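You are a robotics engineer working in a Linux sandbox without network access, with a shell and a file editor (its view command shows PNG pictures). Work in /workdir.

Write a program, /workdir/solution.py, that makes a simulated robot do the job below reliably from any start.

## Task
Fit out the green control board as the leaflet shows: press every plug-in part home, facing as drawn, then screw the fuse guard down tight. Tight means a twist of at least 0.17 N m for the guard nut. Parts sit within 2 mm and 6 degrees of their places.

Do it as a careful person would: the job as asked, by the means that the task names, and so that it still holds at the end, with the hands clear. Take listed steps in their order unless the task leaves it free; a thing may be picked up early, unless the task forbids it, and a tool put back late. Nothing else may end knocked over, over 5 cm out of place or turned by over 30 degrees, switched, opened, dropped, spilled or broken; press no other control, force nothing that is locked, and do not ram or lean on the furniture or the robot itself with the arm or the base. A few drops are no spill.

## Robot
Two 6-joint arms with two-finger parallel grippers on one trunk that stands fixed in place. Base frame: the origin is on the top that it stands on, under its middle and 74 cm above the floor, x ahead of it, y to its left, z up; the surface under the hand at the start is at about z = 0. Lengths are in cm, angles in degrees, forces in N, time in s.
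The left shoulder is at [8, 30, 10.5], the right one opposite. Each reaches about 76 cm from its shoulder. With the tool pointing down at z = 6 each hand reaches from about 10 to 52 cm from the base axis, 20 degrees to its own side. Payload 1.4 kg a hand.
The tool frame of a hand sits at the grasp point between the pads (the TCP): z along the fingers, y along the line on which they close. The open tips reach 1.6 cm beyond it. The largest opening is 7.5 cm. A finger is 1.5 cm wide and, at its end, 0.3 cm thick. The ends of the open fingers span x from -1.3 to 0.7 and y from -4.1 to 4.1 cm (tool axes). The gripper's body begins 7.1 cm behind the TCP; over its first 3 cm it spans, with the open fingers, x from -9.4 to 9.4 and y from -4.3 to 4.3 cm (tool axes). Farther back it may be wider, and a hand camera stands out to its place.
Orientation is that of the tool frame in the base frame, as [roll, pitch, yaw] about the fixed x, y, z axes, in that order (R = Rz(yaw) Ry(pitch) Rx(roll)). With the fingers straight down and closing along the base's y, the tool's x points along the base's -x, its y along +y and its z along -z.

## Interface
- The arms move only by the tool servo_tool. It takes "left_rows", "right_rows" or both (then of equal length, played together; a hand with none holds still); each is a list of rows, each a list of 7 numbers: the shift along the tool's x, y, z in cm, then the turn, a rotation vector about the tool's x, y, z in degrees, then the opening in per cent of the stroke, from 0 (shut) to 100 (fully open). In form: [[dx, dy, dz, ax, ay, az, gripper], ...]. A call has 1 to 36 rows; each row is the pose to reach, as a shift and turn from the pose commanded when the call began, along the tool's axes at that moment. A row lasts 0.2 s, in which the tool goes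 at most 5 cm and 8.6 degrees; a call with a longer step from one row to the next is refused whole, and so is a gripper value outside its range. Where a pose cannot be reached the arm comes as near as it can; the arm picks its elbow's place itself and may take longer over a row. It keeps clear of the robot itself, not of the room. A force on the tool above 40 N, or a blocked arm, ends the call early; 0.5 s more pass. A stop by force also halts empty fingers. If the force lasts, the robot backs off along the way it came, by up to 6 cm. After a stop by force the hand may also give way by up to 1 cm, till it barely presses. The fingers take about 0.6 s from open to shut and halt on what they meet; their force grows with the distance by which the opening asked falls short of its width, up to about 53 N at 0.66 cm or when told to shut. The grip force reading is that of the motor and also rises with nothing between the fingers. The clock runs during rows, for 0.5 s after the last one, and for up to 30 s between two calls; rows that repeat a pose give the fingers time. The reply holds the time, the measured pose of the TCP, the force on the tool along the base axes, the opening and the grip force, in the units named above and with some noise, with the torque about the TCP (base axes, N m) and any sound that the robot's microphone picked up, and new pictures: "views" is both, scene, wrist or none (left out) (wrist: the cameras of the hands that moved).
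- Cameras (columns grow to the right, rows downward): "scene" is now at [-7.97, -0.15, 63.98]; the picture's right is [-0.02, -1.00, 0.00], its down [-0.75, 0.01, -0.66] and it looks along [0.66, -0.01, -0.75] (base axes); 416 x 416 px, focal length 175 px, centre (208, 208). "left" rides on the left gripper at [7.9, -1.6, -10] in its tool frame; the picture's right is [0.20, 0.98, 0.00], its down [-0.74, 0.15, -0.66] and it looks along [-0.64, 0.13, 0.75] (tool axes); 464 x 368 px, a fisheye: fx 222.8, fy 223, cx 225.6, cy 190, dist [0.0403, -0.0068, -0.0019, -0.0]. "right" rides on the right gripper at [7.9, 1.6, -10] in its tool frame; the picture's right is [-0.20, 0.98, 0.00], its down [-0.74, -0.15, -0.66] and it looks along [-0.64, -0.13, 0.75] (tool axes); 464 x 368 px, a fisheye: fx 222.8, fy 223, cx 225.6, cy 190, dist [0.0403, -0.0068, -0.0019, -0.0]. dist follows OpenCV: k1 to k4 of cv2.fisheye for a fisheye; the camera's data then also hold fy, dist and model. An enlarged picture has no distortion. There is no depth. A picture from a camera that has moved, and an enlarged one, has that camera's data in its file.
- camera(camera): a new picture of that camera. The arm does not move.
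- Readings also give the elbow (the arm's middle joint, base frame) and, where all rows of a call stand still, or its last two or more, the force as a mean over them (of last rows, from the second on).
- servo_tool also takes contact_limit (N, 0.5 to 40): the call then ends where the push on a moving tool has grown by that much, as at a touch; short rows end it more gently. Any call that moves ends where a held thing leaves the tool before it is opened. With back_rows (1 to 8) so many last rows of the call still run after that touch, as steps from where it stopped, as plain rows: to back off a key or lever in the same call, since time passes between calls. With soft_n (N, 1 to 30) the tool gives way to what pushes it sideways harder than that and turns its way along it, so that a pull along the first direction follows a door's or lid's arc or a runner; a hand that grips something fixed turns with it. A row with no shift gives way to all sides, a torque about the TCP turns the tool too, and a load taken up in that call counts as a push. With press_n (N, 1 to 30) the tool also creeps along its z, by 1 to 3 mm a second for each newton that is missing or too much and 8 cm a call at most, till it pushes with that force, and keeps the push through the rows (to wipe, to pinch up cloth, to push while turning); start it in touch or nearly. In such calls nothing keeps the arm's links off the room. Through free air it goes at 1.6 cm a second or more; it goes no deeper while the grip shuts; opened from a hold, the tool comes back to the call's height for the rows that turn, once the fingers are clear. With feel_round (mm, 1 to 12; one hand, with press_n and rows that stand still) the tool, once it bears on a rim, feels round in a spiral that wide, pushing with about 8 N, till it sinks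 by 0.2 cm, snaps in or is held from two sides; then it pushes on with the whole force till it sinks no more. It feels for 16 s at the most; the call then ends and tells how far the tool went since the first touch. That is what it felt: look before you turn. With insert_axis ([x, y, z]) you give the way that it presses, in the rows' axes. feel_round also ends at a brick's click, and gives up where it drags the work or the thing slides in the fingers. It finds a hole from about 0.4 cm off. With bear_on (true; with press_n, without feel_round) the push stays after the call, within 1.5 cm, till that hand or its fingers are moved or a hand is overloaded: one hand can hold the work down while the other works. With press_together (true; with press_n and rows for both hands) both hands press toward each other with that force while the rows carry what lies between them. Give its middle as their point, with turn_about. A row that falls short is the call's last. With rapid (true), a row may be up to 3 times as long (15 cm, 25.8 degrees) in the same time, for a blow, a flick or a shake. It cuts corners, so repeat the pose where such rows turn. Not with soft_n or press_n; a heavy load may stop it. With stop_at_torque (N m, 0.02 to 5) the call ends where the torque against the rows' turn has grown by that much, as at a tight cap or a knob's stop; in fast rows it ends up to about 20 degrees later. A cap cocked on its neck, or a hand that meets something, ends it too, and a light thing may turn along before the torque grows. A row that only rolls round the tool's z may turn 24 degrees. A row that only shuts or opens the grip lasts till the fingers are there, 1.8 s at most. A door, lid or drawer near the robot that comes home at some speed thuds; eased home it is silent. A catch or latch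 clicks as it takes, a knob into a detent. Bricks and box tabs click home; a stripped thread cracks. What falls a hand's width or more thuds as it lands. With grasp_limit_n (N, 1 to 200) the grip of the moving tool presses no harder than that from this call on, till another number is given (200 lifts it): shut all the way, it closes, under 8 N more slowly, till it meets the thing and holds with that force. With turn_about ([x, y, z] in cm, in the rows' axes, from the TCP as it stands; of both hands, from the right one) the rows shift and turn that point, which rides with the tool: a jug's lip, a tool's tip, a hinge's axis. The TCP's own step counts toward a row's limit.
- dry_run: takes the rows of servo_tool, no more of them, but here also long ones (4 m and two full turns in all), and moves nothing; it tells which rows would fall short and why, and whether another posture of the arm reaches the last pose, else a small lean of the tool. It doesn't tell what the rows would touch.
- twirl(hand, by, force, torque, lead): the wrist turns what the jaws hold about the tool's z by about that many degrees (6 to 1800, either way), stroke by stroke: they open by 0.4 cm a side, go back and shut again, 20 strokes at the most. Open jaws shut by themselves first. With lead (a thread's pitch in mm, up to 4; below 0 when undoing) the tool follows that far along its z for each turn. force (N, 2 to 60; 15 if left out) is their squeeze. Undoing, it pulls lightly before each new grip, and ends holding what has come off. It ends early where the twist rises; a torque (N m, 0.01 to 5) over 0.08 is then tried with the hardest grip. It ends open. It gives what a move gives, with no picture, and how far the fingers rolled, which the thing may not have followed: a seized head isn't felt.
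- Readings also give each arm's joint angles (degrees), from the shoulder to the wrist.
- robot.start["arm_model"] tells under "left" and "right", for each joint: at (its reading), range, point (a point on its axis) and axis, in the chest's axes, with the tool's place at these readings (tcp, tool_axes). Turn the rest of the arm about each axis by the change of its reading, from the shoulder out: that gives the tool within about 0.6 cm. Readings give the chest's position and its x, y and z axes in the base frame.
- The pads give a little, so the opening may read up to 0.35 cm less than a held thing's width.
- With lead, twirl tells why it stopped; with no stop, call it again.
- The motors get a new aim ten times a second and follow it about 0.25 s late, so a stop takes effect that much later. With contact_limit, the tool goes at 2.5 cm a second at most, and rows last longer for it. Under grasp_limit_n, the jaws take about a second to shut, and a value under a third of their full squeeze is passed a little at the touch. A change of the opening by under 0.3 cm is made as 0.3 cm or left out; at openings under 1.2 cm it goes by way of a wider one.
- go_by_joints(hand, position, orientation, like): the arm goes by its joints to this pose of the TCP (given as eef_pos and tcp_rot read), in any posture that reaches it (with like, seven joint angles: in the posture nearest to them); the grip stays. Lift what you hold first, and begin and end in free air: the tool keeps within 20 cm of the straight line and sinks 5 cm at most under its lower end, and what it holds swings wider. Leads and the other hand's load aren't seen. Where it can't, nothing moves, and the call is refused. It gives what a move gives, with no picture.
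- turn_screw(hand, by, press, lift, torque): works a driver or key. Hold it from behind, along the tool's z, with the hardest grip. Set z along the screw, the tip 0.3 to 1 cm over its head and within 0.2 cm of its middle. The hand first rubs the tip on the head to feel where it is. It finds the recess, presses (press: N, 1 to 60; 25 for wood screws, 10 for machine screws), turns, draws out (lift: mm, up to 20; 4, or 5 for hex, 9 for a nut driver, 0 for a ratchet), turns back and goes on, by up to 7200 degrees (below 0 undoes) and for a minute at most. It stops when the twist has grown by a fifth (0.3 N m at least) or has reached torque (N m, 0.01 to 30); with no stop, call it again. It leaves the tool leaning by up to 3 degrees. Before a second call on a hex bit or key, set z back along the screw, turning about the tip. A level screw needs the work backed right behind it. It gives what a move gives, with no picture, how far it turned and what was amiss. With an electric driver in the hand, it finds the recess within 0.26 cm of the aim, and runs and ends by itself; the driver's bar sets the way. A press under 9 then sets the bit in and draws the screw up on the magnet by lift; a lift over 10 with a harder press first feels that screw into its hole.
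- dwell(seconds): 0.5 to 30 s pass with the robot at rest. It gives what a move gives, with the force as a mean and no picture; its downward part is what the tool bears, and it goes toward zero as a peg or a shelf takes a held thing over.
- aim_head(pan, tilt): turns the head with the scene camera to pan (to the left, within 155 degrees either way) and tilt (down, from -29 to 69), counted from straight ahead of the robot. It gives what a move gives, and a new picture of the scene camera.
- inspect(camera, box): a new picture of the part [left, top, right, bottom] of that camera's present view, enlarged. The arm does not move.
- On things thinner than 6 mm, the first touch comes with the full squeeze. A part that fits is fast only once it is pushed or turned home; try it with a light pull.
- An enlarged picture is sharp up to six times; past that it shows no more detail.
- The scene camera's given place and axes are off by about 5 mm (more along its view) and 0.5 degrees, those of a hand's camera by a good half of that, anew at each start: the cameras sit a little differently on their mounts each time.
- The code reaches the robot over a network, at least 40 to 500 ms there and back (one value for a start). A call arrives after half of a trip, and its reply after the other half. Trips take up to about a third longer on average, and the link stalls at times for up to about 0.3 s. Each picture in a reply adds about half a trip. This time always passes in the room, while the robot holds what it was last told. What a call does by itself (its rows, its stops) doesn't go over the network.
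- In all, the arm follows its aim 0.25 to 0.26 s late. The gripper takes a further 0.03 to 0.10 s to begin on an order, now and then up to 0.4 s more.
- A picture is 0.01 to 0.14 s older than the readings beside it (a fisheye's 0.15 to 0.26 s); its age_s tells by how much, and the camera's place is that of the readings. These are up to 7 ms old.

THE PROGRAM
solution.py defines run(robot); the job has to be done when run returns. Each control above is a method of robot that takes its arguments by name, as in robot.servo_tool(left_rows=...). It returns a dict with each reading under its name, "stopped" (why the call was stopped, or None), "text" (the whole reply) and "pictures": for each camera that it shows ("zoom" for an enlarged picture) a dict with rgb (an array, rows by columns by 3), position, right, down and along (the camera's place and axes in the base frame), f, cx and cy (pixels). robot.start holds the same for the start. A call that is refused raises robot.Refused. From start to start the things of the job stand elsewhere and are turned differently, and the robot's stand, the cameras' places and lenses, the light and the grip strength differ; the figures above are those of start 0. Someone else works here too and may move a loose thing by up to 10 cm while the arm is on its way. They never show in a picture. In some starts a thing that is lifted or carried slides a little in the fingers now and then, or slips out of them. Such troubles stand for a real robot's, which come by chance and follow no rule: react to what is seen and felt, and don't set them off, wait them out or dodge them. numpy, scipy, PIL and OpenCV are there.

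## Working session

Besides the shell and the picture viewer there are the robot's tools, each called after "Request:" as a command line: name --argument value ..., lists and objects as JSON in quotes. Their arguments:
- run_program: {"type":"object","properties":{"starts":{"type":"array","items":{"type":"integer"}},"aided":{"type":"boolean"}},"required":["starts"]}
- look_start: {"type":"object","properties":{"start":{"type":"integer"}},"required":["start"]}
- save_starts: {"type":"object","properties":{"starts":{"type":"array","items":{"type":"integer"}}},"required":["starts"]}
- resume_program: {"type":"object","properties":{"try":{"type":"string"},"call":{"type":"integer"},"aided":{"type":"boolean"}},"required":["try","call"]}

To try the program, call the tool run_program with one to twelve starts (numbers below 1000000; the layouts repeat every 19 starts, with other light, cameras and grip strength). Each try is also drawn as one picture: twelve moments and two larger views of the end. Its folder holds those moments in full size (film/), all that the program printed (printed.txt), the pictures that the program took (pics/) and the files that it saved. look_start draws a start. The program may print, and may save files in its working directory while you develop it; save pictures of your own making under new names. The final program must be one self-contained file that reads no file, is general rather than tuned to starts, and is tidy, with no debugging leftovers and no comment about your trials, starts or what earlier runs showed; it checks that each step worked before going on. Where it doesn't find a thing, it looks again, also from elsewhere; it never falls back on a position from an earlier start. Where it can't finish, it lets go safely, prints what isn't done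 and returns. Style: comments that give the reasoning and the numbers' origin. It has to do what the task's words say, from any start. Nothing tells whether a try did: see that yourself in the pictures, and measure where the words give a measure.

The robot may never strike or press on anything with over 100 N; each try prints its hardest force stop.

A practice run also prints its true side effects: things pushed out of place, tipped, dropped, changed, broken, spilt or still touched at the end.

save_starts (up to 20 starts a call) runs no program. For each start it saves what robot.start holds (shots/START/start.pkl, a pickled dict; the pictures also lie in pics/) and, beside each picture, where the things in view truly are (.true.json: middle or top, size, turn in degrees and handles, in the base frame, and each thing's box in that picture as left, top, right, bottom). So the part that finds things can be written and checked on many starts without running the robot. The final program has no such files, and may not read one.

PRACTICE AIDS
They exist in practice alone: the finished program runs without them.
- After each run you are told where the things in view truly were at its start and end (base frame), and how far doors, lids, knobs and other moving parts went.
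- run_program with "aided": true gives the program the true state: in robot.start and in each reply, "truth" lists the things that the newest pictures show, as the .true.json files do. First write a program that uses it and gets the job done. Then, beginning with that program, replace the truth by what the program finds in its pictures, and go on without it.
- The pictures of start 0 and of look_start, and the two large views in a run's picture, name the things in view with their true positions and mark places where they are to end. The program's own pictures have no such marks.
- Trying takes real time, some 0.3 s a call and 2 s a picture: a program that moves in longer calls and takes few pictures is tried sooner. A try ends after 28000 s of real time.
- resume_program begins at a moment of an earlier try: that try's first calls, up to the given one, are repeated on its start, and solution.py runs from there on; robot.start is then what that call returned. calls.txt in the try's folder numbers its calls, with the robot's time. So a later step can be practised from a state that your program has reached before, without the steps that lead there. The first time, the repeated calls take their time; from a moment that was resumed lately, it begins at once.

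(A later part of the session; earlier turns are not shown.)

```bash
cd /workdir; cat src/l_job.py
```

```text
# ----------------------------------------------------------------------------------------------
# Putting a part in its seat
# ----------------------------------------------------------------------------------------------

class Fitting:
    """A hand with a part, and the seat where that belongs."""

    def __init__(self, cell, arm, seat):
        self.cell, self.arm, self.seat = cell, arm, seat
        self.place, self.top = cell.board.frame @ seat, entry(arm.held.name)
        self.approach = Approach(arm, self.over(self.top), -Z)

    def over(self, height):
        """The tool's pose with the part this high over its seat."""
        return shift(z=height) @ self.place @ self.arm.grasp.frame

    @property
    def height(self):
        return self.arm.load[2, 3] - self.place[2, 3]

    @property
    def aside(self):
        return norm(self.arm.load[:2, 3] - self.place[:2, 3])

    def look(self, height):
        """Measure the part and its seat in the same pictures. False: the part has moved in the fingers."""
        same, views = self.cell.look_in_hand(self.arm, 2.5)
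        self.place = self.cell.see_seat(self.arm, views, self.seat, height)
        return same

    def run(self):
        """Fit the part, and keep hold of it. False: how to hold it needs planning anew."""
        arm, name = self.arm, self.arm.held.name
        finish = {"standoff": self.slide_on, "guard": self.lay_on, "nut": self.thread_on}.get(name, self.press_home)
        self.cell.travel(arm, arm.joints_for(self.over(self.top + 2.8)))
        for _ in range(3):
            self.approach.run(self.over(self.top + 1.2))
            if not self.look(self.top):
                return False
            self.approach.settle(self.over(self.top + 0.5), 0.12)
            if finish():
                arm.relax()
                return True
            arm.relax()
            arm.slide(self.over(self.top + 1.2))
        raise Trouble(f"the {name} doesn't go in")

    def tap(self):
        """Come down lightly. A touch lands within about a millimetre, which is also about what the holes forgive.

        Gives whether the part went 2 mm in, and whether it came down where it should.
        """
        aside, short = self.approach.run(self.over(self.top - 0.3), 0.8, 3.5)
        trace_off("tap", self.arm, self.place)
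        return short < 0.08 and aside < 0.3, aside < 0.07

    def enter(self):
        """If the part doesn't go in where the pictures say, feel round for the hole."""
        for _ in range(3):
            entered, on_aim = self.tap()
            if entered:
                return
            if on_aim:
                break
        self.arm.feel(8)
        trace_off("felt", self.arm, self.place)

    def press_home(self):
        """Plug-in parts take up to 30 N, and snap as they go home."""
        link = self.cell.link
        link.heard = ""
        self.enter()
        for force in (16, 25, 32):
            # Pins that are still on top of the socket are not to be forced.
            if "snap" in link.heard or force > 16 and self.height > self.top - 0.22:
                break
            self.arm.press(force, self.arm.load[:3, 3])
            trace_off("press", self.arm, self.place)
        return "snap" in link.heard

    def slide_on(self):
        """A standoff slides freely down its stud."""
        arm = self.arm
        self.enter()
        if self.aside > 0.35:
            return False
        arm.slide(shift(z=-self.height - 0.2) @ arm.tool, 0.6)
        trace_off("slid", arm, self.place)
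        if self.height > 0.2:
            arm.press(6, arm.load[:3, 3])
            trace_off("press", arm, self.place)
        return self.height < 0.3 and self.aside < 0.45

    def lay_on(self):
        """If only one of the guard's holes has found its stud, swing the guard about that till the other does."""
        arm = self.arm
        any(self.tap()[0] for _ in range(6))
        for swing_by in (2.5, 3.5, 4.5, 0):
            arm.slide(shift(z=-self.height) @ arm.tool, 0.4)
            self.look(0.4)
            holes = carry(arm.load, [(x, 0, 0) for x, _ in STUDS])
            heights = holes[:, 2] - self.place[2, 3]
            trace_off("guard", arm, self.place)
            trace("ends", heights)
            if heights.max() < 0.55 and self.aside < 0.3:
                return True
            if heights.min() > 0.8 or not swing_by:
                return False
            aim = arm.tool_at(arm.aim)
            arm.play(arm.joints_for(np.array([turned_about(aim, spin(a * Z), holes[heights.argmin()])
                                              for a in swing_by * np.sin(np.linspace(0, 2 * np.pi, 25)[1:])])))

    def thread_on(self):
        """A nut sinks only 2 mm on to its stud, but the thread then holds it against a light pull."""
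        for touch in range(3):
            self.tap()
            if touch == 2:
                self.arm.feel(8)
                trace_off("felt", self.arm, self.place)
            if not self.arm.lifts():
                return True
        return False


# ----------------------------------------------------------------------------------------------
# The job
# ----------------------------------------------------------------------------------------------

# A degenerate view or pose may upset the arithmetic, which a new try cures as it does other trouble.
SETBACKS = (Trouble, ArithmeticError, LookupError, ValueError, cv2.error)
PATIENCE = 9


class Job(Cell):

    # ------------------------------------------------------------------ taking hold and letting go

    def take(self, arm, thing, grasp, skew=np.eye(4)):
        """Close a hand on a part that lies, or that the other hand offers, unless it lies otherwise than thought."""
        giver, hold, run_in = self.holder(thing), grasp.frame @ skew, grasp.dip + 0.9
        arm.opening, tool = float(grasp.wide), thing.frame @ hold
        self.travel(arm, arm.joints_for(tool @ shift(z=-run_in - 2.1)))
        approach = Approach(arm, tool, tool[:3, 2])
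        for near in (False, True):
            if not (self.sight_offered if giver else self.sight_lying)(arm, thing):
                thing.sharp = False
                return arm.slide(tool @ shift(z=-run_in - 2.1))
            tool = thing.frame @ hold
            if not near:
                approach.settle(tool @ shift(z=-run_in), 0.25)
        aside, short = approach.run(tool, run_in)
        if aside > 0.18:
            arm.slide(tool, 0.5)
        elif short > 0.12:
            arm.lean(short * tool[:3, 2])
        x, y, z = carry(inverse(tool), arm.tool[:3, 3])
        trace("arrived", np.array([x, y, z]), gap(arm.tool, tool)[1], arm.force)
        if np.hypot(x, y) > 0.38 or not -0.35 < z < 0.7:
            raise Trouble(f"the fingers don't get round the {thing.name}")
        arm.grip(0)
        trace("shut", arm.width, grasp.width)
        if not grasp.width - 0.5 < arm.width < max(grasp.width + 0.3, grasp.wide - 0.7):
            arm.grip(grasp.wide)
            raise Trouble(f"the fingers missed the {thing.name}")
        arm.held, arm.grasp = thing, replace(grasp, frame=grasp.frame @ shift(x, 0, z))
        if giver:
            self.let_go(giver)
        else:
            for other in self.loose():
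                other.sharp = False
            arm.slide(shift(z=3) @ arm.tool, 1.0)
        self.look_in_hand(arm)

    def let_go(self, arm):
        """Open a hand no more than needed, and draw it off along its fingers."""
        arm.held.frame, arm.held.sharp, arm.held = arm.load, False, None
        arm.grip(arm.grasp.wide)
        arm.slide(arm.tool @ shift(z=-arm.grasp.dip - 2), 0.9)

    def put_down(self, arm):
        tool = resting_place(arm, self.terrain()) @ arm.grasp.frame
        trace("put down", arm.held.name, tool[:3, 3])
        self.travel(arm, arm.joints_for(shift(z=3) @ tool))
        Approach(arm, tool, -Z).run(tool, 2.0)
        self.let_go(arm)

    def pick_anyhow(self, thing):
        """Try for a part with any grasp at all. False: there is no room for one."""
        for clutter in (True, False):
            way = any_pick(self.arms, thing, self.terrain(thing, clutter=clutter))
            if way:
                arm, grasp, skew = way
                trace("anyhow", thing.name, arm.name, grasp.cost, spin_of(skew), grasp.dip)
                self.take(arm, thing, grasp, skew)
                return True
        return False

    def set_aside(self, thing):
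        """Move a part that is in the way to a free place. False: it can't be picked up."""
        for _ in range(3):
            if not thing.sharp:
                self.examine(thing)
            if not self.pick_anyhow(thing):
                break
            if self.holder(thing):
                self.put_down(self.holder(thing))
                return True
        return False

    def crowding(self, thing, frame, within):
        """The other loose parts that lie near a part when it has this pose, the nearest first."""
        distances = {t: t.distance(carry(frame, skin(thing.shape))) for t in self.loose() if t is not thing}
        return sorted((t for t in distances if distances[t] < within), key=distances.get)

    def plan(self, thing, seats):
        """How to get a part from where it is into one of some poses.

        Gives the arm and grasp for each hold, the giver's joints at the first hand-over, and the pose's index.
        """
        holder, holds = self.holder(thing), grasps(thing.name)
        if holder:
            holds = Grasp.joined([holds, replace(holder.grasp, cost=0.0)[None]])
        for clutter in (True, False):
            terrain = self.terrain(thing, clutter=clutter)
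            starts = {arm: np.full(len(holds.cost), np.inf) if holder else pick_costs(arm, thing, holds, terrain)
                      for arm in self.arms}
            if holder:
                starts[holder][-1] = 0
            ends = {arm: seat_costs(arm, thing.name, seats, holds, terrain) for arm in self.arms}
            trace("plan", thing.name, *[f"{h.name} {starts[h].min():.1f} {ends[h][0].min():.1f}" for h in ends])
            for cost, chain in chains(holds, starts, {arm: ends[arm][0] for arm in ends})[:40]:
                meetings = [meeting(giver, holds[a], holds[b], terrain) for (giver, a), (_, b) in zip(chain, chain[1:])]
                if all(joints is not None for joints in meetings):
                    trace("chain", cost, *[f"{h.name} w {holds.width[i]:.1f} dip {holds.dip[i]:.1f} z {holds.frame[i, :3, 2].round(1)}" for h, i in chain])
                    arm, last = chain[-1]
                    return [(a, holds[i]) for a, i in chain], next(iter(meetings), None), ends[arm][1][last]
        return [], None, None

    def bring(self, thing, seats):
        """Get a part into a hand, with a grasp that will do for one of its seats. Gives that arm and the seat."""
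        for _ in range(10):
            holder = self.holder(thing)
            if not holder and not thing.sharp:
                self.examine(thing)
            chain, joints, index = self.plan(thing, self.board.frame @ seats)
            if holder and len(chain) == 1:
                return holder, seats[index]
            if holder and chain:
                self.travel(holder, joints)
                if self.look_in_hand(holder)[0]:
                    self.take(holder.other, thing, chain[1][1])
            elif holder:
                self.put_down(holder)
            elif chain:
                self.take(chain[0][0], thing, chain[0][1])
            elif not self.pick_anyhow(thing) and not any(map(self.set_aside, self.crowding(thing, thing.frame, 4))):
                raise Trouble(f"there is no room to pick up the {thing.name}")
        raise Trouble(f"the {thing.name} doesn't come to lie well in a hand")

    # ------------------------------------------------------------------ the leaflet's steps

    def near_seat(self, name, seat):
        """The parts of a name that are not fitted elsewhere, the nearest to a seat first."""
        distances = {t: norm(t.middle - carry(self.board.frame @ seat, t.shape.middle)) for t in self.things if t.name == name}
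        return sorted((t for t in distances if t.loose or distances[t] < 1), key=lambda t: (t.loose, distances[t]))

    def check_fitted(self, arm, thing, seat):
        """See that a part is down in its seat, now that the hand is off it. A nut starts 6 mm up its thread."""
        height = self.see_fitted(arm, thing, seat)[1]
        thing.loose = height > {"standoff": 0.45, "guard": 0.4, "nut": 0.95}.get(thing.name, 0.2)

    def fit(self, thing, seat):
        if not self.holder(thing):
            # A part that lies close to a seat is in the fingers' way, and would be boxed in once that is filled.
            for other in self.crowding(thing, self.board.frame @ seat, 2.2):
                if other in self.things:
                    self.set_aside(other)
        seats = seat @ thing.shape.alike
        arm, chosen = self.bring(thing, seats[::2] if len(seats) > 2 else seats)
        if Fitting(self, arm, chosen).run():
            # The snap has told that a plug-in part is home.
            thing.loose = thing.name in ("standoff", "guard", "nut")
            try:
                self.let_go(arm)
            finally:
                thing.frame = self.board.frame @ seat
            if thing.loose:
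                self.check_fitted(arm, thing, seat)
            if thing.loose:
                raise Trouble(f"the {thing.name} hasn't stayed in its seat")

    def screw_down(self, nut, seat):
        """Run a nut down its stud and make it tight, with the hand that can turn farther there."""
        terrain, place = self.terrain(nut), (self.board.frame @ seat)[:3, 3]
        winder = max((Winder(arm, place, 0.6, terrain) for arm in self.arms), key=lambda w: w.span)
        arm = winder.arm
        trace("winder", arm.name, winder.span)
        if winder.span < 40:
            raise Trouble("neither hand can turn the nut")
        arm.opening = winder.OPEN
        self.travel(arm, arm.joints_for(winder.tools(winder.first, 3.5)))
        winder.approach.run(winder.tools(winder.first, 1.5))
        place, height = self.see_fitted(arm, nut, seat)
        if height > 1.1:
            nut.loose = True
            raise Trouble("the nut isn't on its stud")
        winder.place, winder.height = place[:3, 3], np.clip(height, 0, 0.65)
        # Six turns take it down; ten leave room for slipping.
        tight = any((not winder.stroke() or winder.height == 0) and winder.tighten()
                    for _ in range(int(3600 / winder.span) + 1))
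        arm.grip(winder.OPEN)
        arm.slide(shift(z=2.5) @ arm.tool)
        if not tight or self.see_fitted(arm, nut, seat)[1] > 0.35:
            raise Trouble("the nut isn't down tight")

    def back_off(self):
        """Stop pushing, see what the hands still hold, and draw them out of where they are."""
        terrain = self.terrain()
        for arm in sorted(self.arms, key=lambda arm: bool(arm.held)):
            if arm.held and arm.width < arm.grasp.width - 0.55:
                self.lose(arm)
            if arm.held:
                rise = min(1.5 - terrain.over(arm.bulk().points, 0.5).min(), 7)
                if rise > 0:
                    arm.relax()
                    if not arm.lifts():
                        self.let_go(arm)
                    elif rise > 1.3:
                        arm.slide(shift(z=rise - 1.3) @ arm.tool)
            elif arm.opening < arm.width - 0.4 or arm.bulk().room(terrain, arm.other.bulk()) < 1.2:
                arm.relax()
                arm.grip(max(arm.opening, arm.width + 0.9 * (arm.opening < arm.width - 0.4)))
                arm.slide(arm.tool @ shift(z=-3.5))

    def recover(self, name, seat, troubles):
        """Make a new start on a step. A hold gets one more chance; then the part is set down and found anew."""
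        self.back_off()
        for arm in self.arms:
            if arm.held and (arm.held.name != name or troubles % 2 == 0 and name != "guard"):
                self.put_down(arm)
        if any(arm.held for arm in self.arms):
            return
        # The part may have got into its seat after all.
        place = carry(self.board.frame @ seat, PARTS[name].middle)
        for thing in self.near_seat(name, seat)[:1]:
            if thing.loose and norm(thing.middle - place) < 1.5:
                self.check_fitted(self.look_round(place, 3, (19, 28), 40, 1)[0], thing, seat)
        self.search()

    def step(self, name, seat, troubles):
        """Work on a step. True: it is done."""
        things = self.near_seat(name, seat)
        if not things:
            raise Trouble(f"no {name} is in sight")
        # If one of several parts that are alike gives trouble, another may not.
        thing = next((t for t in things if not t.loose or self.holder(t)), things[troubles // 3 % len(things)])
        if thing.loose:
            self.fit(thing, seat)
        if name == "nut" and not thing.loose:
            self.screw_down(thing, seat)
        return not thing.loose

    def achieve(self, name, seat):
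        troubles, shaken = 0, False
        for _ in range(2 * PATIENCE):
            trace("STEP", name, troubles)
            try:
                if shaken:
                    self.recover(name, seat, troubles)
                shaken = False
                if self.step(name, seat, troubles):
                    return True
            except SETBACKS as trouble:
                print(f"Trouble with the {name}: {trouble}")
                trace_trouble(trouble)
                troubles, shaken = troubles + 1, True
                if troubles == PATIENCE:
                    break
        return False

    def leave(self):
        """Let go safely and take the hands away."""
        self.back_off()
        for arm in self.arms:
            if arm.held:
                self.put_down(arm)
        self.park()

    def run(self):
        steps = list(STEPS)
        if retried(self.begin) and retried(self.search):
            while steps and self.achieve(*steps[0]):
                del steps[0]
        retried(self.leave)
        print("Not done: " + ", ".join(name for name, _ in steps) if steps else "All parts are fitted, and the nuts are tight.")


def retried(action):
    for _ in range(3):
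        try:
            action()
            return True
        except SETBACKS as trouble:
            print(f"Trouble: {trouble}")
            trace_trouble(trouble)
    return False


def run(robot):
    Job(robot).run()
```

```bash
cd /workdir; cat src/i_plan.py src/j_calibration.py
```

```text
# ----------------------------------------------------------------------------------------------
# Planning how to hold a part. Costs are in points; a hand-over counts as much as a poor grasp.
# ----------------------------------------------------------------------------------------------

HAND_OVER = 4.0


@dataclass
class Grasp:
    """One way to hold a part or, with arrays, many."""
    frame: np.ndarray  # the tool's pose in the part's frame
    centre: np.ndarray  # the middle of what the pads touch, in the part's frame
    width: np.ndarray
    wide: np.ndarray  # the opening to come and go with
    dip: np.ndarray  # how far the tips reach past the nearest point of the part
    cost: np.ndarray

    def __getitem__(self, index):
        return Grasp(*(np.asarray(field)[index] for field in vars(self).values()))

    @staticmethod
    def joined(batches):
        return Grasp(*(np.concatenate(fields) for fields in zip(*(vars(batch).values() for batch in batches))))


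def faces(shape, axis):
    """The shape as two pads see it that close along an axis, in cells of a millimetre.

    Gives the cells' places, how far out the shape reaches in each toward either pad, and the same for
    only those faces that may be squeezed: the flats of its body, and not pins, loop or antenna.
    """
    points = skin(shape, 0.09)
    out = np.outer([1, -1], points @ axis)
    firm = np.zeros(out.shape, bool)
    for solid in shape.solids:
        if np.ptp(solid.corners, axis=0).prod() > 0.8:
            inside = (points @ solid.planes[:, :3].T + solid.planes[:, 3]).max(1) < 0.02
            firm |= inside & (out > np.outer([1, -1], solid.corners @ axis).max(1, keepdims=True) - 0.03)
    plane = swing(Z, axis)[:, :2]
    cells, index = np.unique(np.round(points @ plane / 0.1), axis=0, return_inverse=True)
    reach, flats = np.full((2, 2, len(cells)), -9.0)
    for side in (0, 1):
        np.maximum.at(reach[side], index, out[side])
        np.maximum.at(flats[side], index[firm[side]], out[side, firm[side]])
    return 0.1 * cells @ plane.T, reach, flats


@lru_cache(None)
def grasps(name):
    """All sound ways to hold a part, in steps of 15 degrees and 3 mm."""
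    shape, batches = PARTS[name], []
    axes = {"guard": [Y], "nut": [Z] + [r @ X for r in TURNS[1:12:2]]}
    for axis in axes.get("nut" if name == "standoff" else name, [X, Y, Z]):
        cells, reach, flats = faces(shape, axis)
        for flip, tilt in ((flip, tilt) for flip in (1, -1) for tilt in range(0, 360, 15)):
            along = spin(tilt * axis) @ (X if abs(axis[2]) > 0.5 else -Z)
            if name == "guard" and abs(along[2]) < 0.8:
                continue
            rotation = np.column_stack([np.cross(flip * axis, along), flip * axis, along])
            x, z = cells @ rotation[:, 0], cells @ along
            count, step = min(int(np.ptp(x) / 0.6) + 1, 8), max(np.ptp(x) / 20, 0.3)
            aside, dip = (a.ravel() for a in np.meshgrid(np.arange(-count, count + 1) * step, np.arange(0.7, 2.7, 0.3)))
            tx = shape.middle @ rotation[:, 0] + aside
            # The guard is so long that only what lies near the fingers counts as its nearest point.
            tz = np.where(np.abs(x - tx[:, None]) < (0.6 if name == "guard" else 9), z, 99).min(1) + dip - TIP
            depth = on_pad(x - tx[:, None], z - tz[:, None])
            # Whatever comes within a millimetre of the pads may end up between them.
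            outmost = np.where(depth[:, None] > -0.1, reach, -9).max(2)
            touch = (depth > 0) & (flats >= outmost[..., None] - 0.04).all(1)
            weights = touch / np.maximum(touch.sum(1, keepdims=True), 1)
            cx, cz = weights @ x, weights @ z
            # The patch should lie well inside the pad, and be wide enough that the part can't swivel.
            hold = on_pad(cx - tx, cz - tz)
            spread = np.sqrt(np.maximum(weights @ (x * x + z * z) - cx ** 2 - cz ** 2, 0))
            middle = flip * (outmost[:, 0] - outmost[:, 1]) / 2
            centre = np.c_[cx, middle, cz] @ rotation.T
            cost = (10 * np.maximum(0.42 - hold, 0) + 4 * np.maximum(0.45 - spread, 0)
                    + 0.4 * norm(np.cross(centre - shape.middle, axis)) + 2 * (outmost.sum(1) < 0.6)
                    + 2 * np.maximum(dip - 1.6, 0))  # deep between the fingers, a part lies in their shadow
            batch = Grasp(pose(rotation, np.c_[tx, middle, tz] @ rotation.T), centre, outmost.sum(1),
                          np.maximum(outmost.sum(1) + 0.9, 1.7), dip, cost)
            batches.append(batch[(touch.sum(1) > 8) & (hold > 0.17) & (spread > 0.2)])
    return Grasp.joined(batches)


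def likeliest(costs, count, noise=2.0):
    """The indices of some of the cheapest, shuffled a little so that they aren't all alike."""
    order = np.argsort(costs + CHANCE.uniform(0, noise, len(costs)))[:count]
    return order[np.isfinite(costs[order])]


def grasp_costs(arm, frames, holds, terrain, costs, lift):
    """What it costs to have these grasps on a part at the best of some poses, and which pose that is.

    The hand has to be able to back off along its fingers, and to rise by lift. Tips that brush
    what is under them do no harm, so 1.5 mm less room will do there than beside them.
    """
    tools = (frames[:, None] @ holds.frame).reshape(-1, 4, 4)
    costs = np.where(tools[:, 2, 2] < -0.55, costs.ravel(), np.inf)
    tried = np.flatnonzero(np.isfinite(costs))
    tools, held = tools[tried], holds[tried % len(holds.cost)]
    backed = tools @ pose(None, np.outer(-held.dip - 3, Z))
    joints = arm.joints_for(np.array([tools, backed, shift(z=lift) @ tools]))
    free = arm.leeway(joints).min(0)
    clear = terrain.over(carry(tools, hand_points(ENDS, held.wide)), 0.1).min(-1) > 0
    guess = np.where(clear & (free > 3), costs[tried] + 0.15 * np.maximum(14 - free, 0), np.inf)
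    best = likeliest(guess, 2000)
    tools, held = tools[best], held[best]
    tips = np.min([terrain.room(carry(tools, hand_points(TIPS, opening)), (0.1, 0.2, 0.3, 0.5), 0.15)
                   for opening in (held.width, held.wide)], 0)
    rest = terrain.room(carry(tools, hand_points(REST, held.wide)), (0.5, 1.2))
    best, tips, rest = (a[(tips > 0.09) & (rest > 0.4)] for a in (best, tips, rest))
    own = Bulk(arm.base, joints[:2, best], 3.0).own_room(terrain).min(0)
    costs = np.full(len(costs), np.inf)
    costs[tried[best]] = np.where(own > 0.45, guess[best] + 16 * (0.5 - tips) ** 2 + 1.2 - rest + 2.5 - own, np.inf)
    costs = costs.reshape(len(frames), -1)
    return costs.min(0), costs.argmin(0)


def slant(frames, holds):
    """How many degrees the tool leans from straight down."""
    return np.degrees(np.arccos(np.clip(-(frames[:, None] @ holds.frame)[..., 2, 2], -1, 1)))


def pick_costs(arm, thing, holds, terrain):
    frames = thing.frame[None]
    return grasp_costs(arm, frames, holds, terrain, holds.cost + (slant(frames, holds) / 45) ** 2, 3)[0]


def any_pick(arms, thing, terrain):
    """The best way to pick a part up at all, as arm, grasp and skew; None if there is none.

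    For want of room or reach the hand may come less deep, and askew: the pads square the part up as they close.
    """
    sound, pad, found = grasps(thing.name), np.array([-0.3, 0, 1.1]), []
    overlap = 2 * (TIP - ((sound.centre - sound.frame[:, :3, 3]) * sound.frame[:, :3, 2]).sum(1))
    skews = sorted((abs(lean) / 6 + abs(roll) / 12 + 6 * back, lean, roll, back)
                   for lean in (0, 8, -8, 17, -17) for roll in (0, 20, -20) for back in (0, 0.3))
    for cost, lean, roll, back in skews:
        if cost + 2 > min([option[0] for option in found], default=99):
            break
        left = overlap - back - sound.width / 2 * np.sin(np.radians(abs(lean)))
        holds = replace(sound, frame=sound.frame @ shift(z=-back), wide=sound.wide + np.hypot(lean, roll) / 35,
                        dip=sound.dip - back, cost=sound.cost + cost + 4 * np.maximum(0.6 - left, 0))[left > 0.25]
        skew = turned_about(np.eye(4), spin([lean, 0, roll]), pad)
        for arm in arms:
            costs = pick_costs(arm, thing, replace(holds, frame=holds.frame @ skew), terrain)
            found += [(costs[i], arm, holds[i], skew) for i in likeliest(costs, 1, 0.5)]
    return min(found, key=lambda option: option[0])[1:] if found else None


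@lru_cache(None)
def resting_poses(shape):
    """The poses in which a shape lies on the table, over the origin, and rights itself from a tilt of 8 degrees."""
    corners, poses = shape.corners - shape.middle, []
    around = np.array([spin(a * Z) @ X for a in range(0, 360, 3)])
    for down in unit(np.unique(ConvexHull(corners).equations[:, :3].round(3), axis=0)):
        lying = corners @ swing(down, -Z).T
        height = -lying[:, 2].min()
        if (lying[lying[:, 2] < 0.02 - height] @ around.T).max(0).min() > 0.14 * height:
            poses.append(pose(swing(down, -Z), height * Z) @ shift(*-shape.middle))
    return np.array(poses)


def resting_place(arm, terrain):
    """A pose in which a hand can set its part down: with room round it, in both arms' reach, and best upright."""
    shape, count = arm.held.shape, 4000
    # If the hand can't lay it on a face, it goes down as it hangs under an upright tool, and topples a little.
    hanging = turn(180 * Y) @ inverse(arm.grasp.frame)
    rests = np.array([shift(z=-carry(hanging, shape.corners)[:, 2].min()) @ hanging, *resting_poses(shape)])
    odds = np.where(np.abs(rests[:, 2, 2]) > 0.99, 1, 3 / len(rests))
    odds[0] = 1
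    kinds = CHANCE.choice(len(rests), count, p=odds / odds.sum())
    spots = CHANCE.uniform((11, -45, 0), (50, 45, 0), (count, 3))
    turns = Rotation.from_euler("z", CHANCE.uniform(0, 360, (count, 1)), degrees=True).as_matrix()
    frames = pose(turns, spots) @ rests[kinds]
    footprints = carry(frames, skin(shape, 1.5)) * [1, 1, 0]
    room = sum(terrain.over(footprints, margin).min(1) >= 0 for margin in (1.2, 2.5, 4))
    # Where the fingertips stand out under the part, it has to fall the last bit.
    fall = np.maximum(-carry(frames @ arm.grasp.frame, hand_points(ENDS, arm.grasp.wide))[..., 2].min(1), 0)
    frames[:, 2, 3] += fall + 0.25
    far = np.max([norm(spots[:, :2] - base[:2, 3]) for base in BASES.values()], 0)
    costs = 1.5 * (3 - room) + np.maximum(far - 42, 0) / 4 + 4 * fall + 2 * (frames[:, 2, 2] < 0.9) + 3 * (kinds == 0)
    costs = np.where(room > 0, costs, np.inf)[:, None] + (slant(frames, arm.grasp[None]) / 45) ** 2
    cost, index = grasp_costs(arm, frames, arm.grasp[None], terrain, costs, 3)
    if not np.isfinite(cost[0]):
        raise Trouble(f"there is no free place for the {arm.held.name}")
    return frames[index[0]]


def seat_costs(arm, name, seats, holds, terrain):
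    """A push should go along the fingers and through the part's middle."""
    lean = slant(seats, holds)
    costs = holds.cost + (lean / 24) ** 2 + 1.5 * norm(holds.centre[:, :2])
    return grasp_costs(arm, seats, holds, terrain, np.where(lean < 40, costs, np.inf), entry(name) + 2)


def entry(name):
    """How high over its seat a part is when it first meets its socket or stud."""
    return {"standoff": STUD_TOP - PCB_TOP, "guard": STUD_TOP - PCB_TOP - 3.4,
            "nut": STUD_TOP - PCB_TOP - 3.8}.get(name, -PINS[0])


def pair_costs(first, second):
    """For each of some grasps and each of some others: the cost of having both hands on the part at once."""
    apart = norm(first.centre[:, None] - second.centre)
    i, j = np.nonzero((first.frame[:, :3, 2] @ second.frame[:, :3, 2].T < 0.3) | (apart > 8))
    for points in (ENDS, np.vstack([TIPS, REST])):
        room = np.min([hand_clearance(carry(inverse(a.frame) @ b.frame, hand_points(points, b.width)),
                                      a.width[:, None], a.wide[:, None]).min(-1, initial=9)
                       for a, b in ((first[i], second[j]), (second[j], first[i]))], 0)
        i, j, room = (a[room > 0.17] for a in (i, j, room))
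    costs = np.full((len(first.cost), len(second.cost)), np.inf)
    costs[i, j] = HAND_OVER + 14 * np.maximum(0.55 - room, 0) ** 2
    return costs


def chains(holds, starts, ends):
    """Ways from a first grasp to a last, as lists of (arm, index), the cheapest first.

    starts and ends give each arm's cost for each grasp. A tool can lean only some 35 degrees near
    the table, so a part that lies the wrong way up goes from hand to hand, once or twice.
    """
    found = []
    for arm in starts:
        costs = starts[arm] + ends[arm]
        found += [(costs[i], [(arm, i)]) for i in likeliest(costs, 12, 0.2)]
    for twice in (False, True):
        if min([cost for cost, _ in found], default=99) < (1 + twice) * HAND_OVER + 3:
            break
        for arm in starts:
            first = likeliest(starts[arm], 30 if twice else 80)
            middle = likeliest(holds.cost, 200, 8.0) if twice else likeliest(ends[arm.other], 4000 // max(len(first), 8))
            last = likeliest(ends[arm], 40) if twice else middle
            if not len(first) or not len(last):
                continue
            costs = starts[arm][first, None] + pair_costs(holds[first], holds[middle])
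            if twice:
                onward = pair_costs(holds[middle], holds[last]) + ends[arm][last]
                costs += holds.cost[middle] + onward.min(1)
            else:
                costs += ends[arm.other][middle]
            for i, j in zip(*np.unravel_index(likeliest(costs.ravel(), 25, 0.8), costs.shape)):
                chain = [(arm, first[i]), (arm.other, middle[j])]
                found.append((costs[i, j], chain + [(arm, last[onward[j].argmin()])] if twice else chain))
    return sorted(found, key=lambda pair: pair[0])


ROTATIONS = Rotation.random(30000, CHANCE).as_matrix()


@lru_cache(None)
def offering_poses(arm):
    """Poses of the tool between the arms, low enough that a part which slips doesn't fall far."""
    tools = pose(ROTATIONS, CHANCE.uniform((15, -15, 10), (42, 15, 24), (len(ROTATIONS), 3)))
    return tools[np.minimum(*[arm.leeway(arm.joints_for(tools @ shift(z=z))) for z in (0, -5)]) > 8]


def meeting(arm, offered, taken, terrain):
    """The joint angles at which a hand can offer a part to the other one; None if there are none."""
    tools = offering_poses(arm)
    theirs = tools @ inverse(offered.frame) @ taken.frame
    joints = [arm.joints_for(tools), arm.other.joints_for(theirs),
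              arm.other.joints_for(theirs @ shift(z=-taken.dip - 3))]
    free = np.min([a.leeway(j) for a, j in zip((arm, arm.other, arm.other), joints)], 0)
    costs = np.where(free > 7, 0.1 * np.maximum(22 - free, 0) + 0.08 * tools[:, 2, 3], np.inf)
    for i in likeliest(costs, 25, 0.3):
        giver, taker = Bulk(arm.base, joints[0][i], offered.wide), Bulk(arm.other.base, np.array(joints)[1:, i], taken.wide)
        high = min(giver.points[..., 2].min(), taker.points[..., 2].min()) > CEILING
        if high and giver.room(terrain) > 2 and (taker.room(terrain, giver, hands=False) > 2).all():
            return joints[0][i]
    return None


def lookouts(arm, point, distances, lean):
    """Joint angles at which the hand's camera sees a point from between two distances, from up to lean off upright.

    Also gives the lines of sight. The point shows in the picture's upper half, clear of the fingers.
    """
    rays = ROTATIONS @ unit([0, -0.38, 1])
    steep = -rays[:, 2] > np.cos(np.radians(lean))
    sights = rays[steep] * CHANCE.uniform(*distances, (steep.sum(), 1))
    joints = arm.joints_for(pose(ROTATIONS[steep], point - sights) @ inverse(arm.mount))
    free = arm.leeway(joints) > 6
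    return joints[free], sights[free]


# ----------------------------------------------------------------------------------------------
# Calibration
# ----------------------------------------------------------------------------------------------

class Calibration:
    """Each joint reads up to 4 degrees off, and each camera sits a few millimetres off its given place.

    Pictures of the board from many postures, and of the fingers, tell both, and where the board is.
    """

    # The usual value of each unknown and how far off that it may be, from comparing many calibrations.
    # The board lies flat, so only its x, y and yaw are unknown.
    BOARD = [(0, 3)] * 3
    ARM = [(0.1, 0.5), (0.1, 0.5), (0, 0.5), (1.8, 1.8), (0, 1.6), (0, 2.6),  # the joints' offsets
           (0, 0.01), (1.3, 1), (0, 0.8), (1.2, 2.5), (0.5, 2), (0, 0.01),  # their flex for each metre of lever
           (0.16, 0.1), (0.06, 0.1), (0.06, 0.1), (0.12, 0.15), (0.11, 0.15), (0.13, 0.3),  # their gears' play
           (0, 0.3), (0, 0.3), (-0.1, 0.35), (0, 0.3), (0, 0.3), (0, 0.3),  # the camera's shift and turn
           (0, 0.2), (0, 0.2), (0.1, 0.2), (0.1, 0.35), (-0.9, 0.45), (0, 0.01)]  # those of the whole arm

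    def __init__(self, arms, board):
        self.sightings, self.board, self.first_guess = {arm: [] for arm in arms}, board, board.frame
        self.usual, self.spread = np.transpose(self.BOARD + self.ARM * len(arms))
        self.values = self.usual

    def add(self, arm, fit):
        """A fit, just made, of the board or of the hand's own fingers."""
        floor = np.diag([0.04] * 3 + [0.12] * 3) ** 2
        weights = np.linalg.inv(np.linalg.cholesky(4 * fit.covariance + floor))
        seen = inverse(fit.views[0].camera) @ fit.frame
        self.sightings[arm].append((fit.shape is self.board.shape, arm.read, levers(arm.read), arm.pull,
                                    seen, fit.frame, fit.pivot, weights))

    def count(self, arm):
        return sum(of_board for of_board, *_ in self.sightings[arm])

    def unpack(self, values):
        arms = {}
        for arm, own in zip(self.sightings, values[3:].reshape(len(self.sightings), -1)):
            offsets, flex, play, mount, whole = own.reshape(-1, 6)
            # At the start the hand is about where it is read, whatever the joints' offsets.
            read, true = tool_at(BASES[arm.name], np.array([arm.home, arm.home + offsets]))[:, :3, 3]
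            base = turned_about(shift(*read - true + whole[:3]) @ BASES[arm.name], spin(whole[3:]), read)
            arms[arm] = base, arm.given_mount @ pose(spin(mount[3:]), mount[:3]), offsets, flex, play
        return shift(*values[:2]) @ self.first_guess @ turn(values[2] * Z), arms

    def misses(self, values):
        board, arms = self.unpack(values)
        misses = [(values - self.usual) / self.spread]
        for arm, (base, mount, offsets, flex, play) in arms.items():
            if self.sightings[arm]:
                of_board, read, lever, pull, seen, frame, pivot, weights = map(np.array, zip(*self.sightings[arm]))
                tool = tool_at(base, read + offsets + flex * lever - play * pull)
                thing = np.where(of_board[:, None, None], board, tool)
                error = frame @ inverse(thing) @ tool @ mount @ seen @ inverse(frame)
                error = np.c_[carry(error, pivot[:, None])[:, 0] - pivot, spin_of(error)]
                misses.append((weights @ error[..., None]).ravel())
        return np.concatenate(misses)

    def solve(self):
        """Gauss-Newton steps, in which a sighting that is far off counts for less."""
        for _ in range(3):
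            misses = self.misses(self.values)
            slopes = np.array([self.misses(self.values + 1e-3 * d) - misses for d in np.eye(len(self.values))]) / 1e-3
            weighted = slopes / np.hypot(1, misses / 2.5)
            self.values = self.values - np.linalg.solve(weighted @ slopes.T, weighted @ misses)
        self.board.frame, arms = self.unpack(self.values)
        for arm, errors in arms.items():
            arm.base, arm.mount, arm.offsets, arm.flex, arm.gear_play = errors
        trace("calibration", np.sqrt((self.misses(self.values)[len(self.values):] ** 2).mean()), self.values[:3], *self.values[3:].reshape(-1, 6).round(1))
```

```bash
cd /workdir; cat src/g_room.py; sed -n 1,110p src/f_table.py; cat dev/h3.py; cat dev/b1.py; cat dev/hooks.py
```

```text
# ----------------------------------------------------------------------------------------------
# The room that the hands and arms take
# ----------------------------------------------------------------------------------------------

# Palm, motor, camera stalk and camera, as boxes in the tool's frame that serve for either hand.
BODY = np.array([((-9.6, -4.4, -9.2), (0.9, 4.4, -6.0)), ((-8, -3.6, -20), (-0.8, 3.6, -9)),
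                 ((-1, -2.6, -12.8), (9, 2.6, -11.3)), ((6.5, -3.7, -12.7), (10.7, 3.7, -8.2))])
# Balls round the arm: the link that carries each, its place on that link and its radius.
BALLS = [*[(1, (0, 0, z), 4.6) for z in (2, 6, 10, 14, 18, 22)], (2, (0, 0, 0), 6.5),
         *[(2, (0.17 * z - 4.3, 0, z), 5.5) for z in (2, 7, 12, 17)], (2, (0, 0, 21), 4.5),
         (3, (0, 0, 0), 4.5), *[(4, (x, 0, 0), 4.0) for x in (-4.5, 0, 4.5)]]
RADII = np.array([radius for _, _, radius in BALLS])
UPPER, LOWER = slice(0, 10), slice(7, None)
UNDERSIDE = unit([-Z, *(r @ X - down * Z for r in TURNS[1::3] for down in (0, 1))])


def fin(z):
    """A finger's back edge, inner face and outer face at these z."""
    return [np.interp(-z, -FIN[:, 0], FIN[:, i]) for i in (1, 2, 3)]


def on_pad(x, z):
    """How far inside the outline of a finger's pad a place is."""
    return np.minimum(np.minimum(FIN_FRONT - x, 0.78 * (x - fin(z)[0])), TIP - z)


def hand_clearance(points, shut, wide):
    """How far points in a tool's frame are from that hand, while its fingers go between two openings."""
    x, y, z = np.moveaxis(points, -1, 0)
    across = np.maximum(shut / 2 - np.abs(y), np.abs(y) - wide / 2 - fin(z)[2])
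    room = np.maximum(np.maximum(-on_pad(x, z), FIN[-1, 0] - z), across)
    for low, high in BODY:
        sides = [np.maximum(a - v, v - b) for v, a, b in zip((x, y, z), low, high)]
        room = np.minimum(room, np.maximum(np.maximum(sides[0], sides[1]), sides[2]))
    return room


def fin_points(heights, spacing):
    """Points on the outer faces and the edges of the shut fingers, each with the side that it is on."""
    points = []
    for z in heights:
        back, inner, outer = fin(z)
        row = np.linspace(back, FIN_FRONT, int((FIN_FRONT - back) / spacing) + 2)
        points += [(x, outer, z) for x in row] + [(x, inner, z) for x in (row if z == TIP else row[[0, -1]])]
    return np.array([(x, side * y, z, side) for side in (-1, 1) for x, y, z in points])


def body_points(spacing):
    points = Shape([box("finger", (b - a)[:2], (a[2], b[2]), (a + b)[:2] / 2) for a, b in BODY]).skin(spacing)
    return np.c_[points, np.zeros(len(points))]


ENDS = fin_points([TIP, 0.4, -1.2], 9)
TIPS = fin_points(np.linspace(TIP, -2.2, 10), 0.5)
REST = np.vstack([fin_points([-3, -3.9, -4.7, -5.4], 1.1), body_points(2.6)])
WHOLE = np.vstack([fin_points([TIP, 0.4, -0.8, -2], 1.1), REST])


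def hand_points(points, opening):
    """Those points with the fingers this far open; for many openings, a set for each."""
    return points[:, :3] + np.multiply.outer(np.multiply.outer(np.asarray(opening) / 2, points[:, 3]), Y)


class Bulk:
    """An arm in one posture or many, with what its hand holds (points in the tool's frame)."""

    def __init__(self, base, joints, opening, load=np.zeros((0, 3))):
        frames = links(base, joints)
        self.tool, self.opening = frames[-1], opening
        self.balls = np.concatenate([carry(frames[link], [place]) for link, place, _ in BALLS], -2)
        self.points = carry(self.tool, np.vstack([hand_points(WHOLE, opening), load]))

    def from_balls(self, balls, radii):
        squares = ((self.points ** 2).sum(-1)[..., None] + (balls ** 2).sum(-1)[..., None, :]
                   - 2 * self.points @ np.swapaxes(balls, -1, -2))
        return (np.sqrt(np.maximum(squares.min(-2), 0)) - radii).min(-1)

    def own_room(self, terrain):
        """The room between the hand and its own arm, and between the forearm and what is on the table."""
        forearm = self.balls[..., LOWER, None, :] + RADII[LOWER, None, None] * UNDERSIDE
        return np.minimum(self.from_balls(self.balls[..., UPPER, :], RADII[UPPER]),
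                          terrain.room(forearm, (0.5, 1.2, 2.5)).min(-1))

    def room(self, terrain, other=None, hands=True):
        """All the room that it has, up to 2.5 cm."""
        rooms = [terrain.room(self.points, (0.5, 1.2, 2.5)), self.own_room(terrain)]
        if other is not None:
            apart = norm(self.balls[..., None, :] - other.balls[..., None, :, :]) - RADII[:, None] - RADII
            rooms += [apart.min((-1, -2)), self.from_balls(other.balls, RADII), other.from_balls(self.balls, RADII)]
        if other is not None and hands:
            rooms += [hand_clearance(carry(inverse(a.tool), b.points), a.opening, a.opening).min(-1)
                      for a, b in ((self, other), (other, self))]
        return np.min(rooms, 0)


# ----------------------------------------------------------------------------------------------
# What is on the table
# ----------------------------------------------------------------------------------------------

class Thing:
    def __init__(self, name, frame):
        self.name, self.shape = name, {**PARTS, **FIXTURES}[name]
        self.sure = True  # it is more than a guess that there is such a thing
        self.sharp = False  # its pose is from close by, not from the head's far view
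        self.loose = name in PARTS  # it is a part that isn't fitted yet
        self.place(frame)

    def place(self, frame):
        self.frame = frame
        # For a part that looks much the same when turned about its z: what speaks for each turn.
        self.facings = {a: 0.0 for a in FACINGS.get(self.name, [0])}

    def distance(self, points):
        return self.shape.clearance(carry(inverse(self.frame), np.reshape(points, (-1, 3)))).min()

    @property
    def middle(self):
        return carry(self.frame, self.shape.middle)

    @property
    def model(self):
        return self.shape, self.frame


FACINGS = {"relay": [0, 90, 180, 270], "driver": [0, 180], "arming plug": [0, 180], "radio": [0, 180],
           "processor": [0, 180]}
# The robot's own footing: the head's pole, which leans back, and each arm's plate and column.
POLE = Solid([*rod("finger", 8, (0, 5)).corners, *rod("finger", 8, (45, 50), (-20, 0)).corners], "finger")
FOOTING = [(Shape([rod("steel", 12, (0, 2)), POLE]), shift(-0.5))] + [
    (Shape([box("finger", (7.4, 20.2), (0, 0.6)), rod("finger", 9, (0.6, 6)), rod("finger", 12, (6, 15))]),
     shift(*base[:2, 3])) for base in BASES.values()]


class Terrain:
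    """The height of whatever is on the table, on a grid of millimetres."""

    CORNER, CELLS = np.array([-25.0, -95.0]), np.array([1100, 1900])

    def __init__(self, models, ground=None):
        self.heights = np.zeros(self.CELLS, np.int16) if ground is None else ground.heights.copy()
        self.widened = {}
        for shape, frame in models:
            for solid in shape.solids:
                self.add(solid, frame)

    def cells(self, points):
        return np.clip(((points[..., :2] - self.CORNER) * 10 + 0.5).astype(int), 0, self.CELLS - 1)

    def add(self, solid, frame):
        corners = carry(frame, solid.corners)
        cells = self.cells(corners)
        low, high = cells.min(0), cells.max(0) + 1
        covered = np.zeros(high - low, np.uint8)
        cv2.fillConvexPoly(covered, cv2.convexHull(np.int32(cells - low)[:, ::-1]), 1)
        x, y = (np.arange(low[i], high[i]) / 10 + self.CORNER[i] for i in (0, 1))
        top = np.full(covered.shape, corners[:, 2].max())
        for a, b, c, d in solid.planes @ inverse(frame):
            if c > 0.2:
                top = np.minimum(top, -(a * x[:, None] + b * y + d) / c)
        patch = self.heights[low[0]:high[0], low[1]:high[1]]
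        np.maximum(patch, np.int16(100 * top * covered), out=patch)

    def over(self, points, margin):
        """How high each point is over the highest thing within margin of it; below 0, over the lowest."""
        if margin not in self.widened:
            size = 2 * round(10 * abs(margin)) + 1
            kind = cv2.MORPH_ELLIPSE if margin < 0.6 else cv2.MORPH_RECT
            widen = cv2.dilate if margin > 0 else cv2.erode
            self.widened[margin] = widen(self.heights, cv2.getStructuringElement(kind, (size, size)))
        cells = self.cells(points)
        return points[..., 2] - self.widened[margin][cells[..., 0], cells[..., 1]] / 100

    def room(self, points, margins, low=0.0):
        """How much room sets of points have, up to the widest margin. Below them, low cm count as more room."""
        return np.max([np.minimum(m, self.over(points, m).min(-1) + low) for m in margins], 0)


# ----------------------------------------------------------------------------------------------
# Finding things in a view of the table
# ----------------------------------------------------------------------------------------------

# The stuffs that give each flat thing away. The first of a group is its own; the others may cover it.
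FLAT_SIGNS = {"board": [["pcb"], ["black"]], "rack": [["wood"], ["pink"]], "tray": [["wood", "amber"]],
              "guard": [["amber"]]}
# For a part: its telling stuff, and the least and most of it that may show in one patch, in square cm.
PART_SIGNS = {**{f"{colour} fuse": (colour, 0.4, 12) for colour in ("yellow", "green", "orange", "blue")},
              "driver": ("purple", 0.15, 20), "relay": ("black", 1.5, 45), "arming plug": ("red", 0.4, 14),
              "radio": ("white", 0.8, 30), "processor": ("blue", 0.2, 25), "standoff": ("white", 0.15, 30),
              "nut": ("brass", 0.5, 16)}
SPHERE = unit(np.random.default_rng(0).normal(size=(200, 3)))


def disc(radius):
    size = 2 * int(radius) + 1
    return cv2.getStructuringElement(cv2.MORPH_ELLIPSE, (size, size))


def mat_colour(rgb):
    """The colour of the mat, in a picture where it is the commonest grey."""
    colours = rgb.reshape(-1, 3).astype(np.float32)
    greys = colours[np.ptp(colours, axis=1) < 0.3 * colours.max(1)]
    return np.median(greys if len(greys) else colours, 0) + 0.1

from ho import *
C=[c for r in sys.argv[1:] for c in cases(r)]
ims=[]
for c in C:
    t0=time.time()
    view,back=c['view'],c['back']; load_=c['gtool']@inverse(c['grasp']); own=(fingers(round(c['tw']*20)/20),c['ttool']); giv=(fingers(round(c['gw']*20)/20),c['gtool'])
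    place=carry(c['gtool'],Z); tips=carry(c['ttool'],Z); sh=c['shape']
    e=np.zeros(3); log=[]
    for rnd in range(3):
        N,b=0.003*np.eye(3),np.zeros(3)
        for k,(v,shape,frame,oth,piv,s) in enumerate([(view,*giv,own,place,1),(back,*own,giv,tips,-1)]):
            axes=swing(Z,piv+s*e-v.eye); sp=(.7,.7,.02,1.5,1.5,1.5); g=shift(*s*e)@frame
            O=[oth,(sh,shift(*e*(s>0))@load_)]
            if rnd==0: fit=sought([v],shape,g,O,sp,axes,lambda f:f.count,piv+s*e)
            else: fit=Fit([v],shape,g,O,.4 if rnd==1 else .25,sp,axes,piv+s*e)
            P=axes[:,:2]@axes[:,:2].T; N=N+P; b=b+P@(s*(fit.pivot-piv)); log.append((fit,v,shape,oth,piv,s,P))
        e=np.linalg.solve(N,b)
    res=[norm(P@(s*(f.pivot-piv)-e)) for f,v,sh_,o,piv,s,P in log[-2:]]
    ray=unit(carry(load_,sh.middle)-back.eye); axes=swing(Z,ray); start=shift(*e)@load_
    O=[own,(giv[0],shift(*e)@giv[1])]
    fs=[Fit([view],sh,shift(*d*ray)@start,O,.3,(.04,.04,.5,2,2,2),axes) for d in (-.4,0,.4,.8)]
    f=max(fs,key=lambda f:f.merit)
    print(c['id'],back.picture['hand'],'w %.1f'%c['gw'],'e',e.round(2),'sup %.2f %.2f'%(log[-2][0].support,log[-1][0].support),'res %.2f'%res[0],'ang %.0f'%(np.degrees(np.arccos(unit(place-view.eye)@unit(tips-back.eye)))),'part',((f.pivot-carry(start,sh.middle))@axes).round(2),spin_of(f.frame@inverse(start)).round(1),'sup %.2f'%f.support,'t %.1f'%(time.time()-t0))
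    im=draw(view,sh,f.frame,O); cv2.putText(im,c['id'],(3,18),0,.7,(255,255,0),2); ims.append(im)
mont(ims,'/workdir/tmp/a.png',7,.54)
from eng import *
import re,collections
O=pickle.load(open('/workdir/runs/025_start111/dry.pkl','rb'))
print(O[0][2][:600]); C=collections.Counter()
for h,qs,t in O: C[tuple(sorted(set(re.findall(r'rows? [\d\-, to]+: ([^;)]*)',t))))]+=1
for k,v in C.items(): print(v,k)
print(next(t for h,q,t in O if 'body' in t)[:900])


# ---- development hooks (not in the final program) ----
import os as _os, pickle as _pickle, time as _time, threading as _threading, faulthandler as _fh, traceback as _tb
_S = dict(n=0, link=None, log=None, t0=_time.time())
def _fmt(x):
    if isinstance(x, (float, np.floating)): return '%.2f' % x
    if isinstance(x, np.ndarray): return np.array2string(x, precision=2, suppress_small=True, max_line_width=300)
    if isinstance(x, list): return str([(a, int(b)) for a, b in x])
    return str(x)
def trace(*a):
    if _S['log'] is None: _S['log'] = open('log.txt', 'a')
    c = _S['link'].reply['clock'] if _S['link'] else 0
    _S['log'].write('%4.0f c%d ' % (c, _S.get('calls', 0)) + ' '.join(map(_fmt, a)) + '\n'); _S['log'].flush()
def _slim(v):
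    p = dict(v.picture); p['rgb'] = cv2.imencode('.png', p['rgb'], [cv2.IMWRITE_PNG_COMPRESSION, 1])[1]
    return dict(p=p, camera=v.camera, grey=getattr(v, 'grey', None), mat=v.mat)
def _name(shape):
    return next((n for n, s in {**PARTS, **FIXTURES}.items() if s is shape), None) or ('lump' if shape is LUMP else ('fingers', 2 * (np.abs(shape.corners[:, 1]).min() - .03)) if len(shape.solids) == 12 else 'footing')
def trace_keep(tag, data):
    _S['n'] += 1; _os.makedirs('d', exist_ok=True); _pickle.dump(data, open('d/%04d_%s.pkl' % (_S['n'], tag.replace(' ', '_')), 'wb')); return _S['n']
def trace_off(tag, arm, place):
    off = inverse(place) @ arm.load; trace(tag, arm.load[:3, 3] - place[:3, 3], spin_of(arm.load @ inverse(place)), 'F', arm.force)
def _rec(kind, d):
    with open('rec.pkl', 'ab') as f: _pickle.dump((kind, d), f)
def trace_play(arm, n):
    _rec('play', dict(hand=arm.name, aim=arm.aim, read=arm.read, n=n))
def trace_run(ap, tool, run_in, force, miss, short):
    arm = ap.arm; trace('run', arm.name, '%.1f' % run_in, 'aside', norm(miss - short * ap.ahead), 'short', short, 'ang', gap(arm.tool, tool)[1])
    _rec('run', dict(hand=arm.name, aim=arm.aim, read=arm.read, way=ap.way, gain=ap.gain, run_in=run_in, force=force, goal=arm.joints_for(tool), joints=arm.joints, held=arm.held and arm.held.name))
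def trace_fit(tag, fit, guess=None):
    n = trace_keep(tag, dict(guess=guess, views=[_slim(v) for v in fit.views], name=_name(fit.shape), frame=fit.frame, frames=fit.frames, others=[(_name(s), f) for s, f in fit.others], support=fit.support))
    trace('  #%d' % n, tag, 'sup', fit.support, *(['merit', fit.merit] if 'merit' in vars(fit) else []))
def trace_view(tag, view, models):
    n = trace_keep(tag, dict(views=[_slim(view)], models=[(_name(s), f) for s, f in models])); trace('  #%d' % n, tag)
_vi = View.__init__
def _view(self, picture, camera, grey, mat='mat'):
    _vi(self, picture, camera, grey, mat); self.grey = grey if np.ndim(grey) == 1 else np.median(grey.reshape(-1, 3)[::97], 0)
View.__init__ = _view
_call = Link.call
def _logged(self, name, **k):
    _S['link'] = self; _S['calls'] = _S.get('calls', 0) + 1
    r = _call(self, name, **k)
    if r.get('stopped'): trace('STOPPED', r['stopped'], r['text'][-300:])
    for key in r:
        if key not in _KNOWN and not key.endswith(_ENDS) and 'joints allow' not in key and 'times; it' not in key: trace('KEY', key, str(r[key])[:200])
    return r
_KNOWN = ('stopped', 'text', 'clock', 'chest position', 'chest axes', 'head pan, tilt', 'pictures', 'truth')
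_ENDS = ('_eef_pos', '_tcp_rot', '_wrist_force', '_moment', '_gripper_width', '_finger_force', '_joint angles', '_elbow', '_mean force')
Link.call = _logged
def _watchdog(seconds):
    def bite():
        _time.sleep(seconds); _fh.dump_traceback(file=open('watchdog.txt', 'w')); _os._exit(3)
    _threading.Thread(target=bite, daemon=True).start()
_run = run
def run(robot):
    _watchdog(WATCHDOG)
    try: _run(robot)
    except Exception:
        trace(_tb.format_exc()); print(_tb.format_exc()[-500:])
    trace('END real', _time.time() - _S['t0'], 'cpu', _time.process_time())
_look=Arm.look
def _lk(self,point,half):
    v=_look(self,point,half); v.picture=dict(v.picture,hand=self.name,aim=self.aim.copy(),read=self.read,given=self.given_mount,width=self.width,force=self.force,tool=self.tool); return v
Arm.look=_lk
def trace_trouble(t):
    trace('TROUBLE', t if isinstance(t, Trouble) else ''.join(_tb.format_exception(t))[-900:])
```

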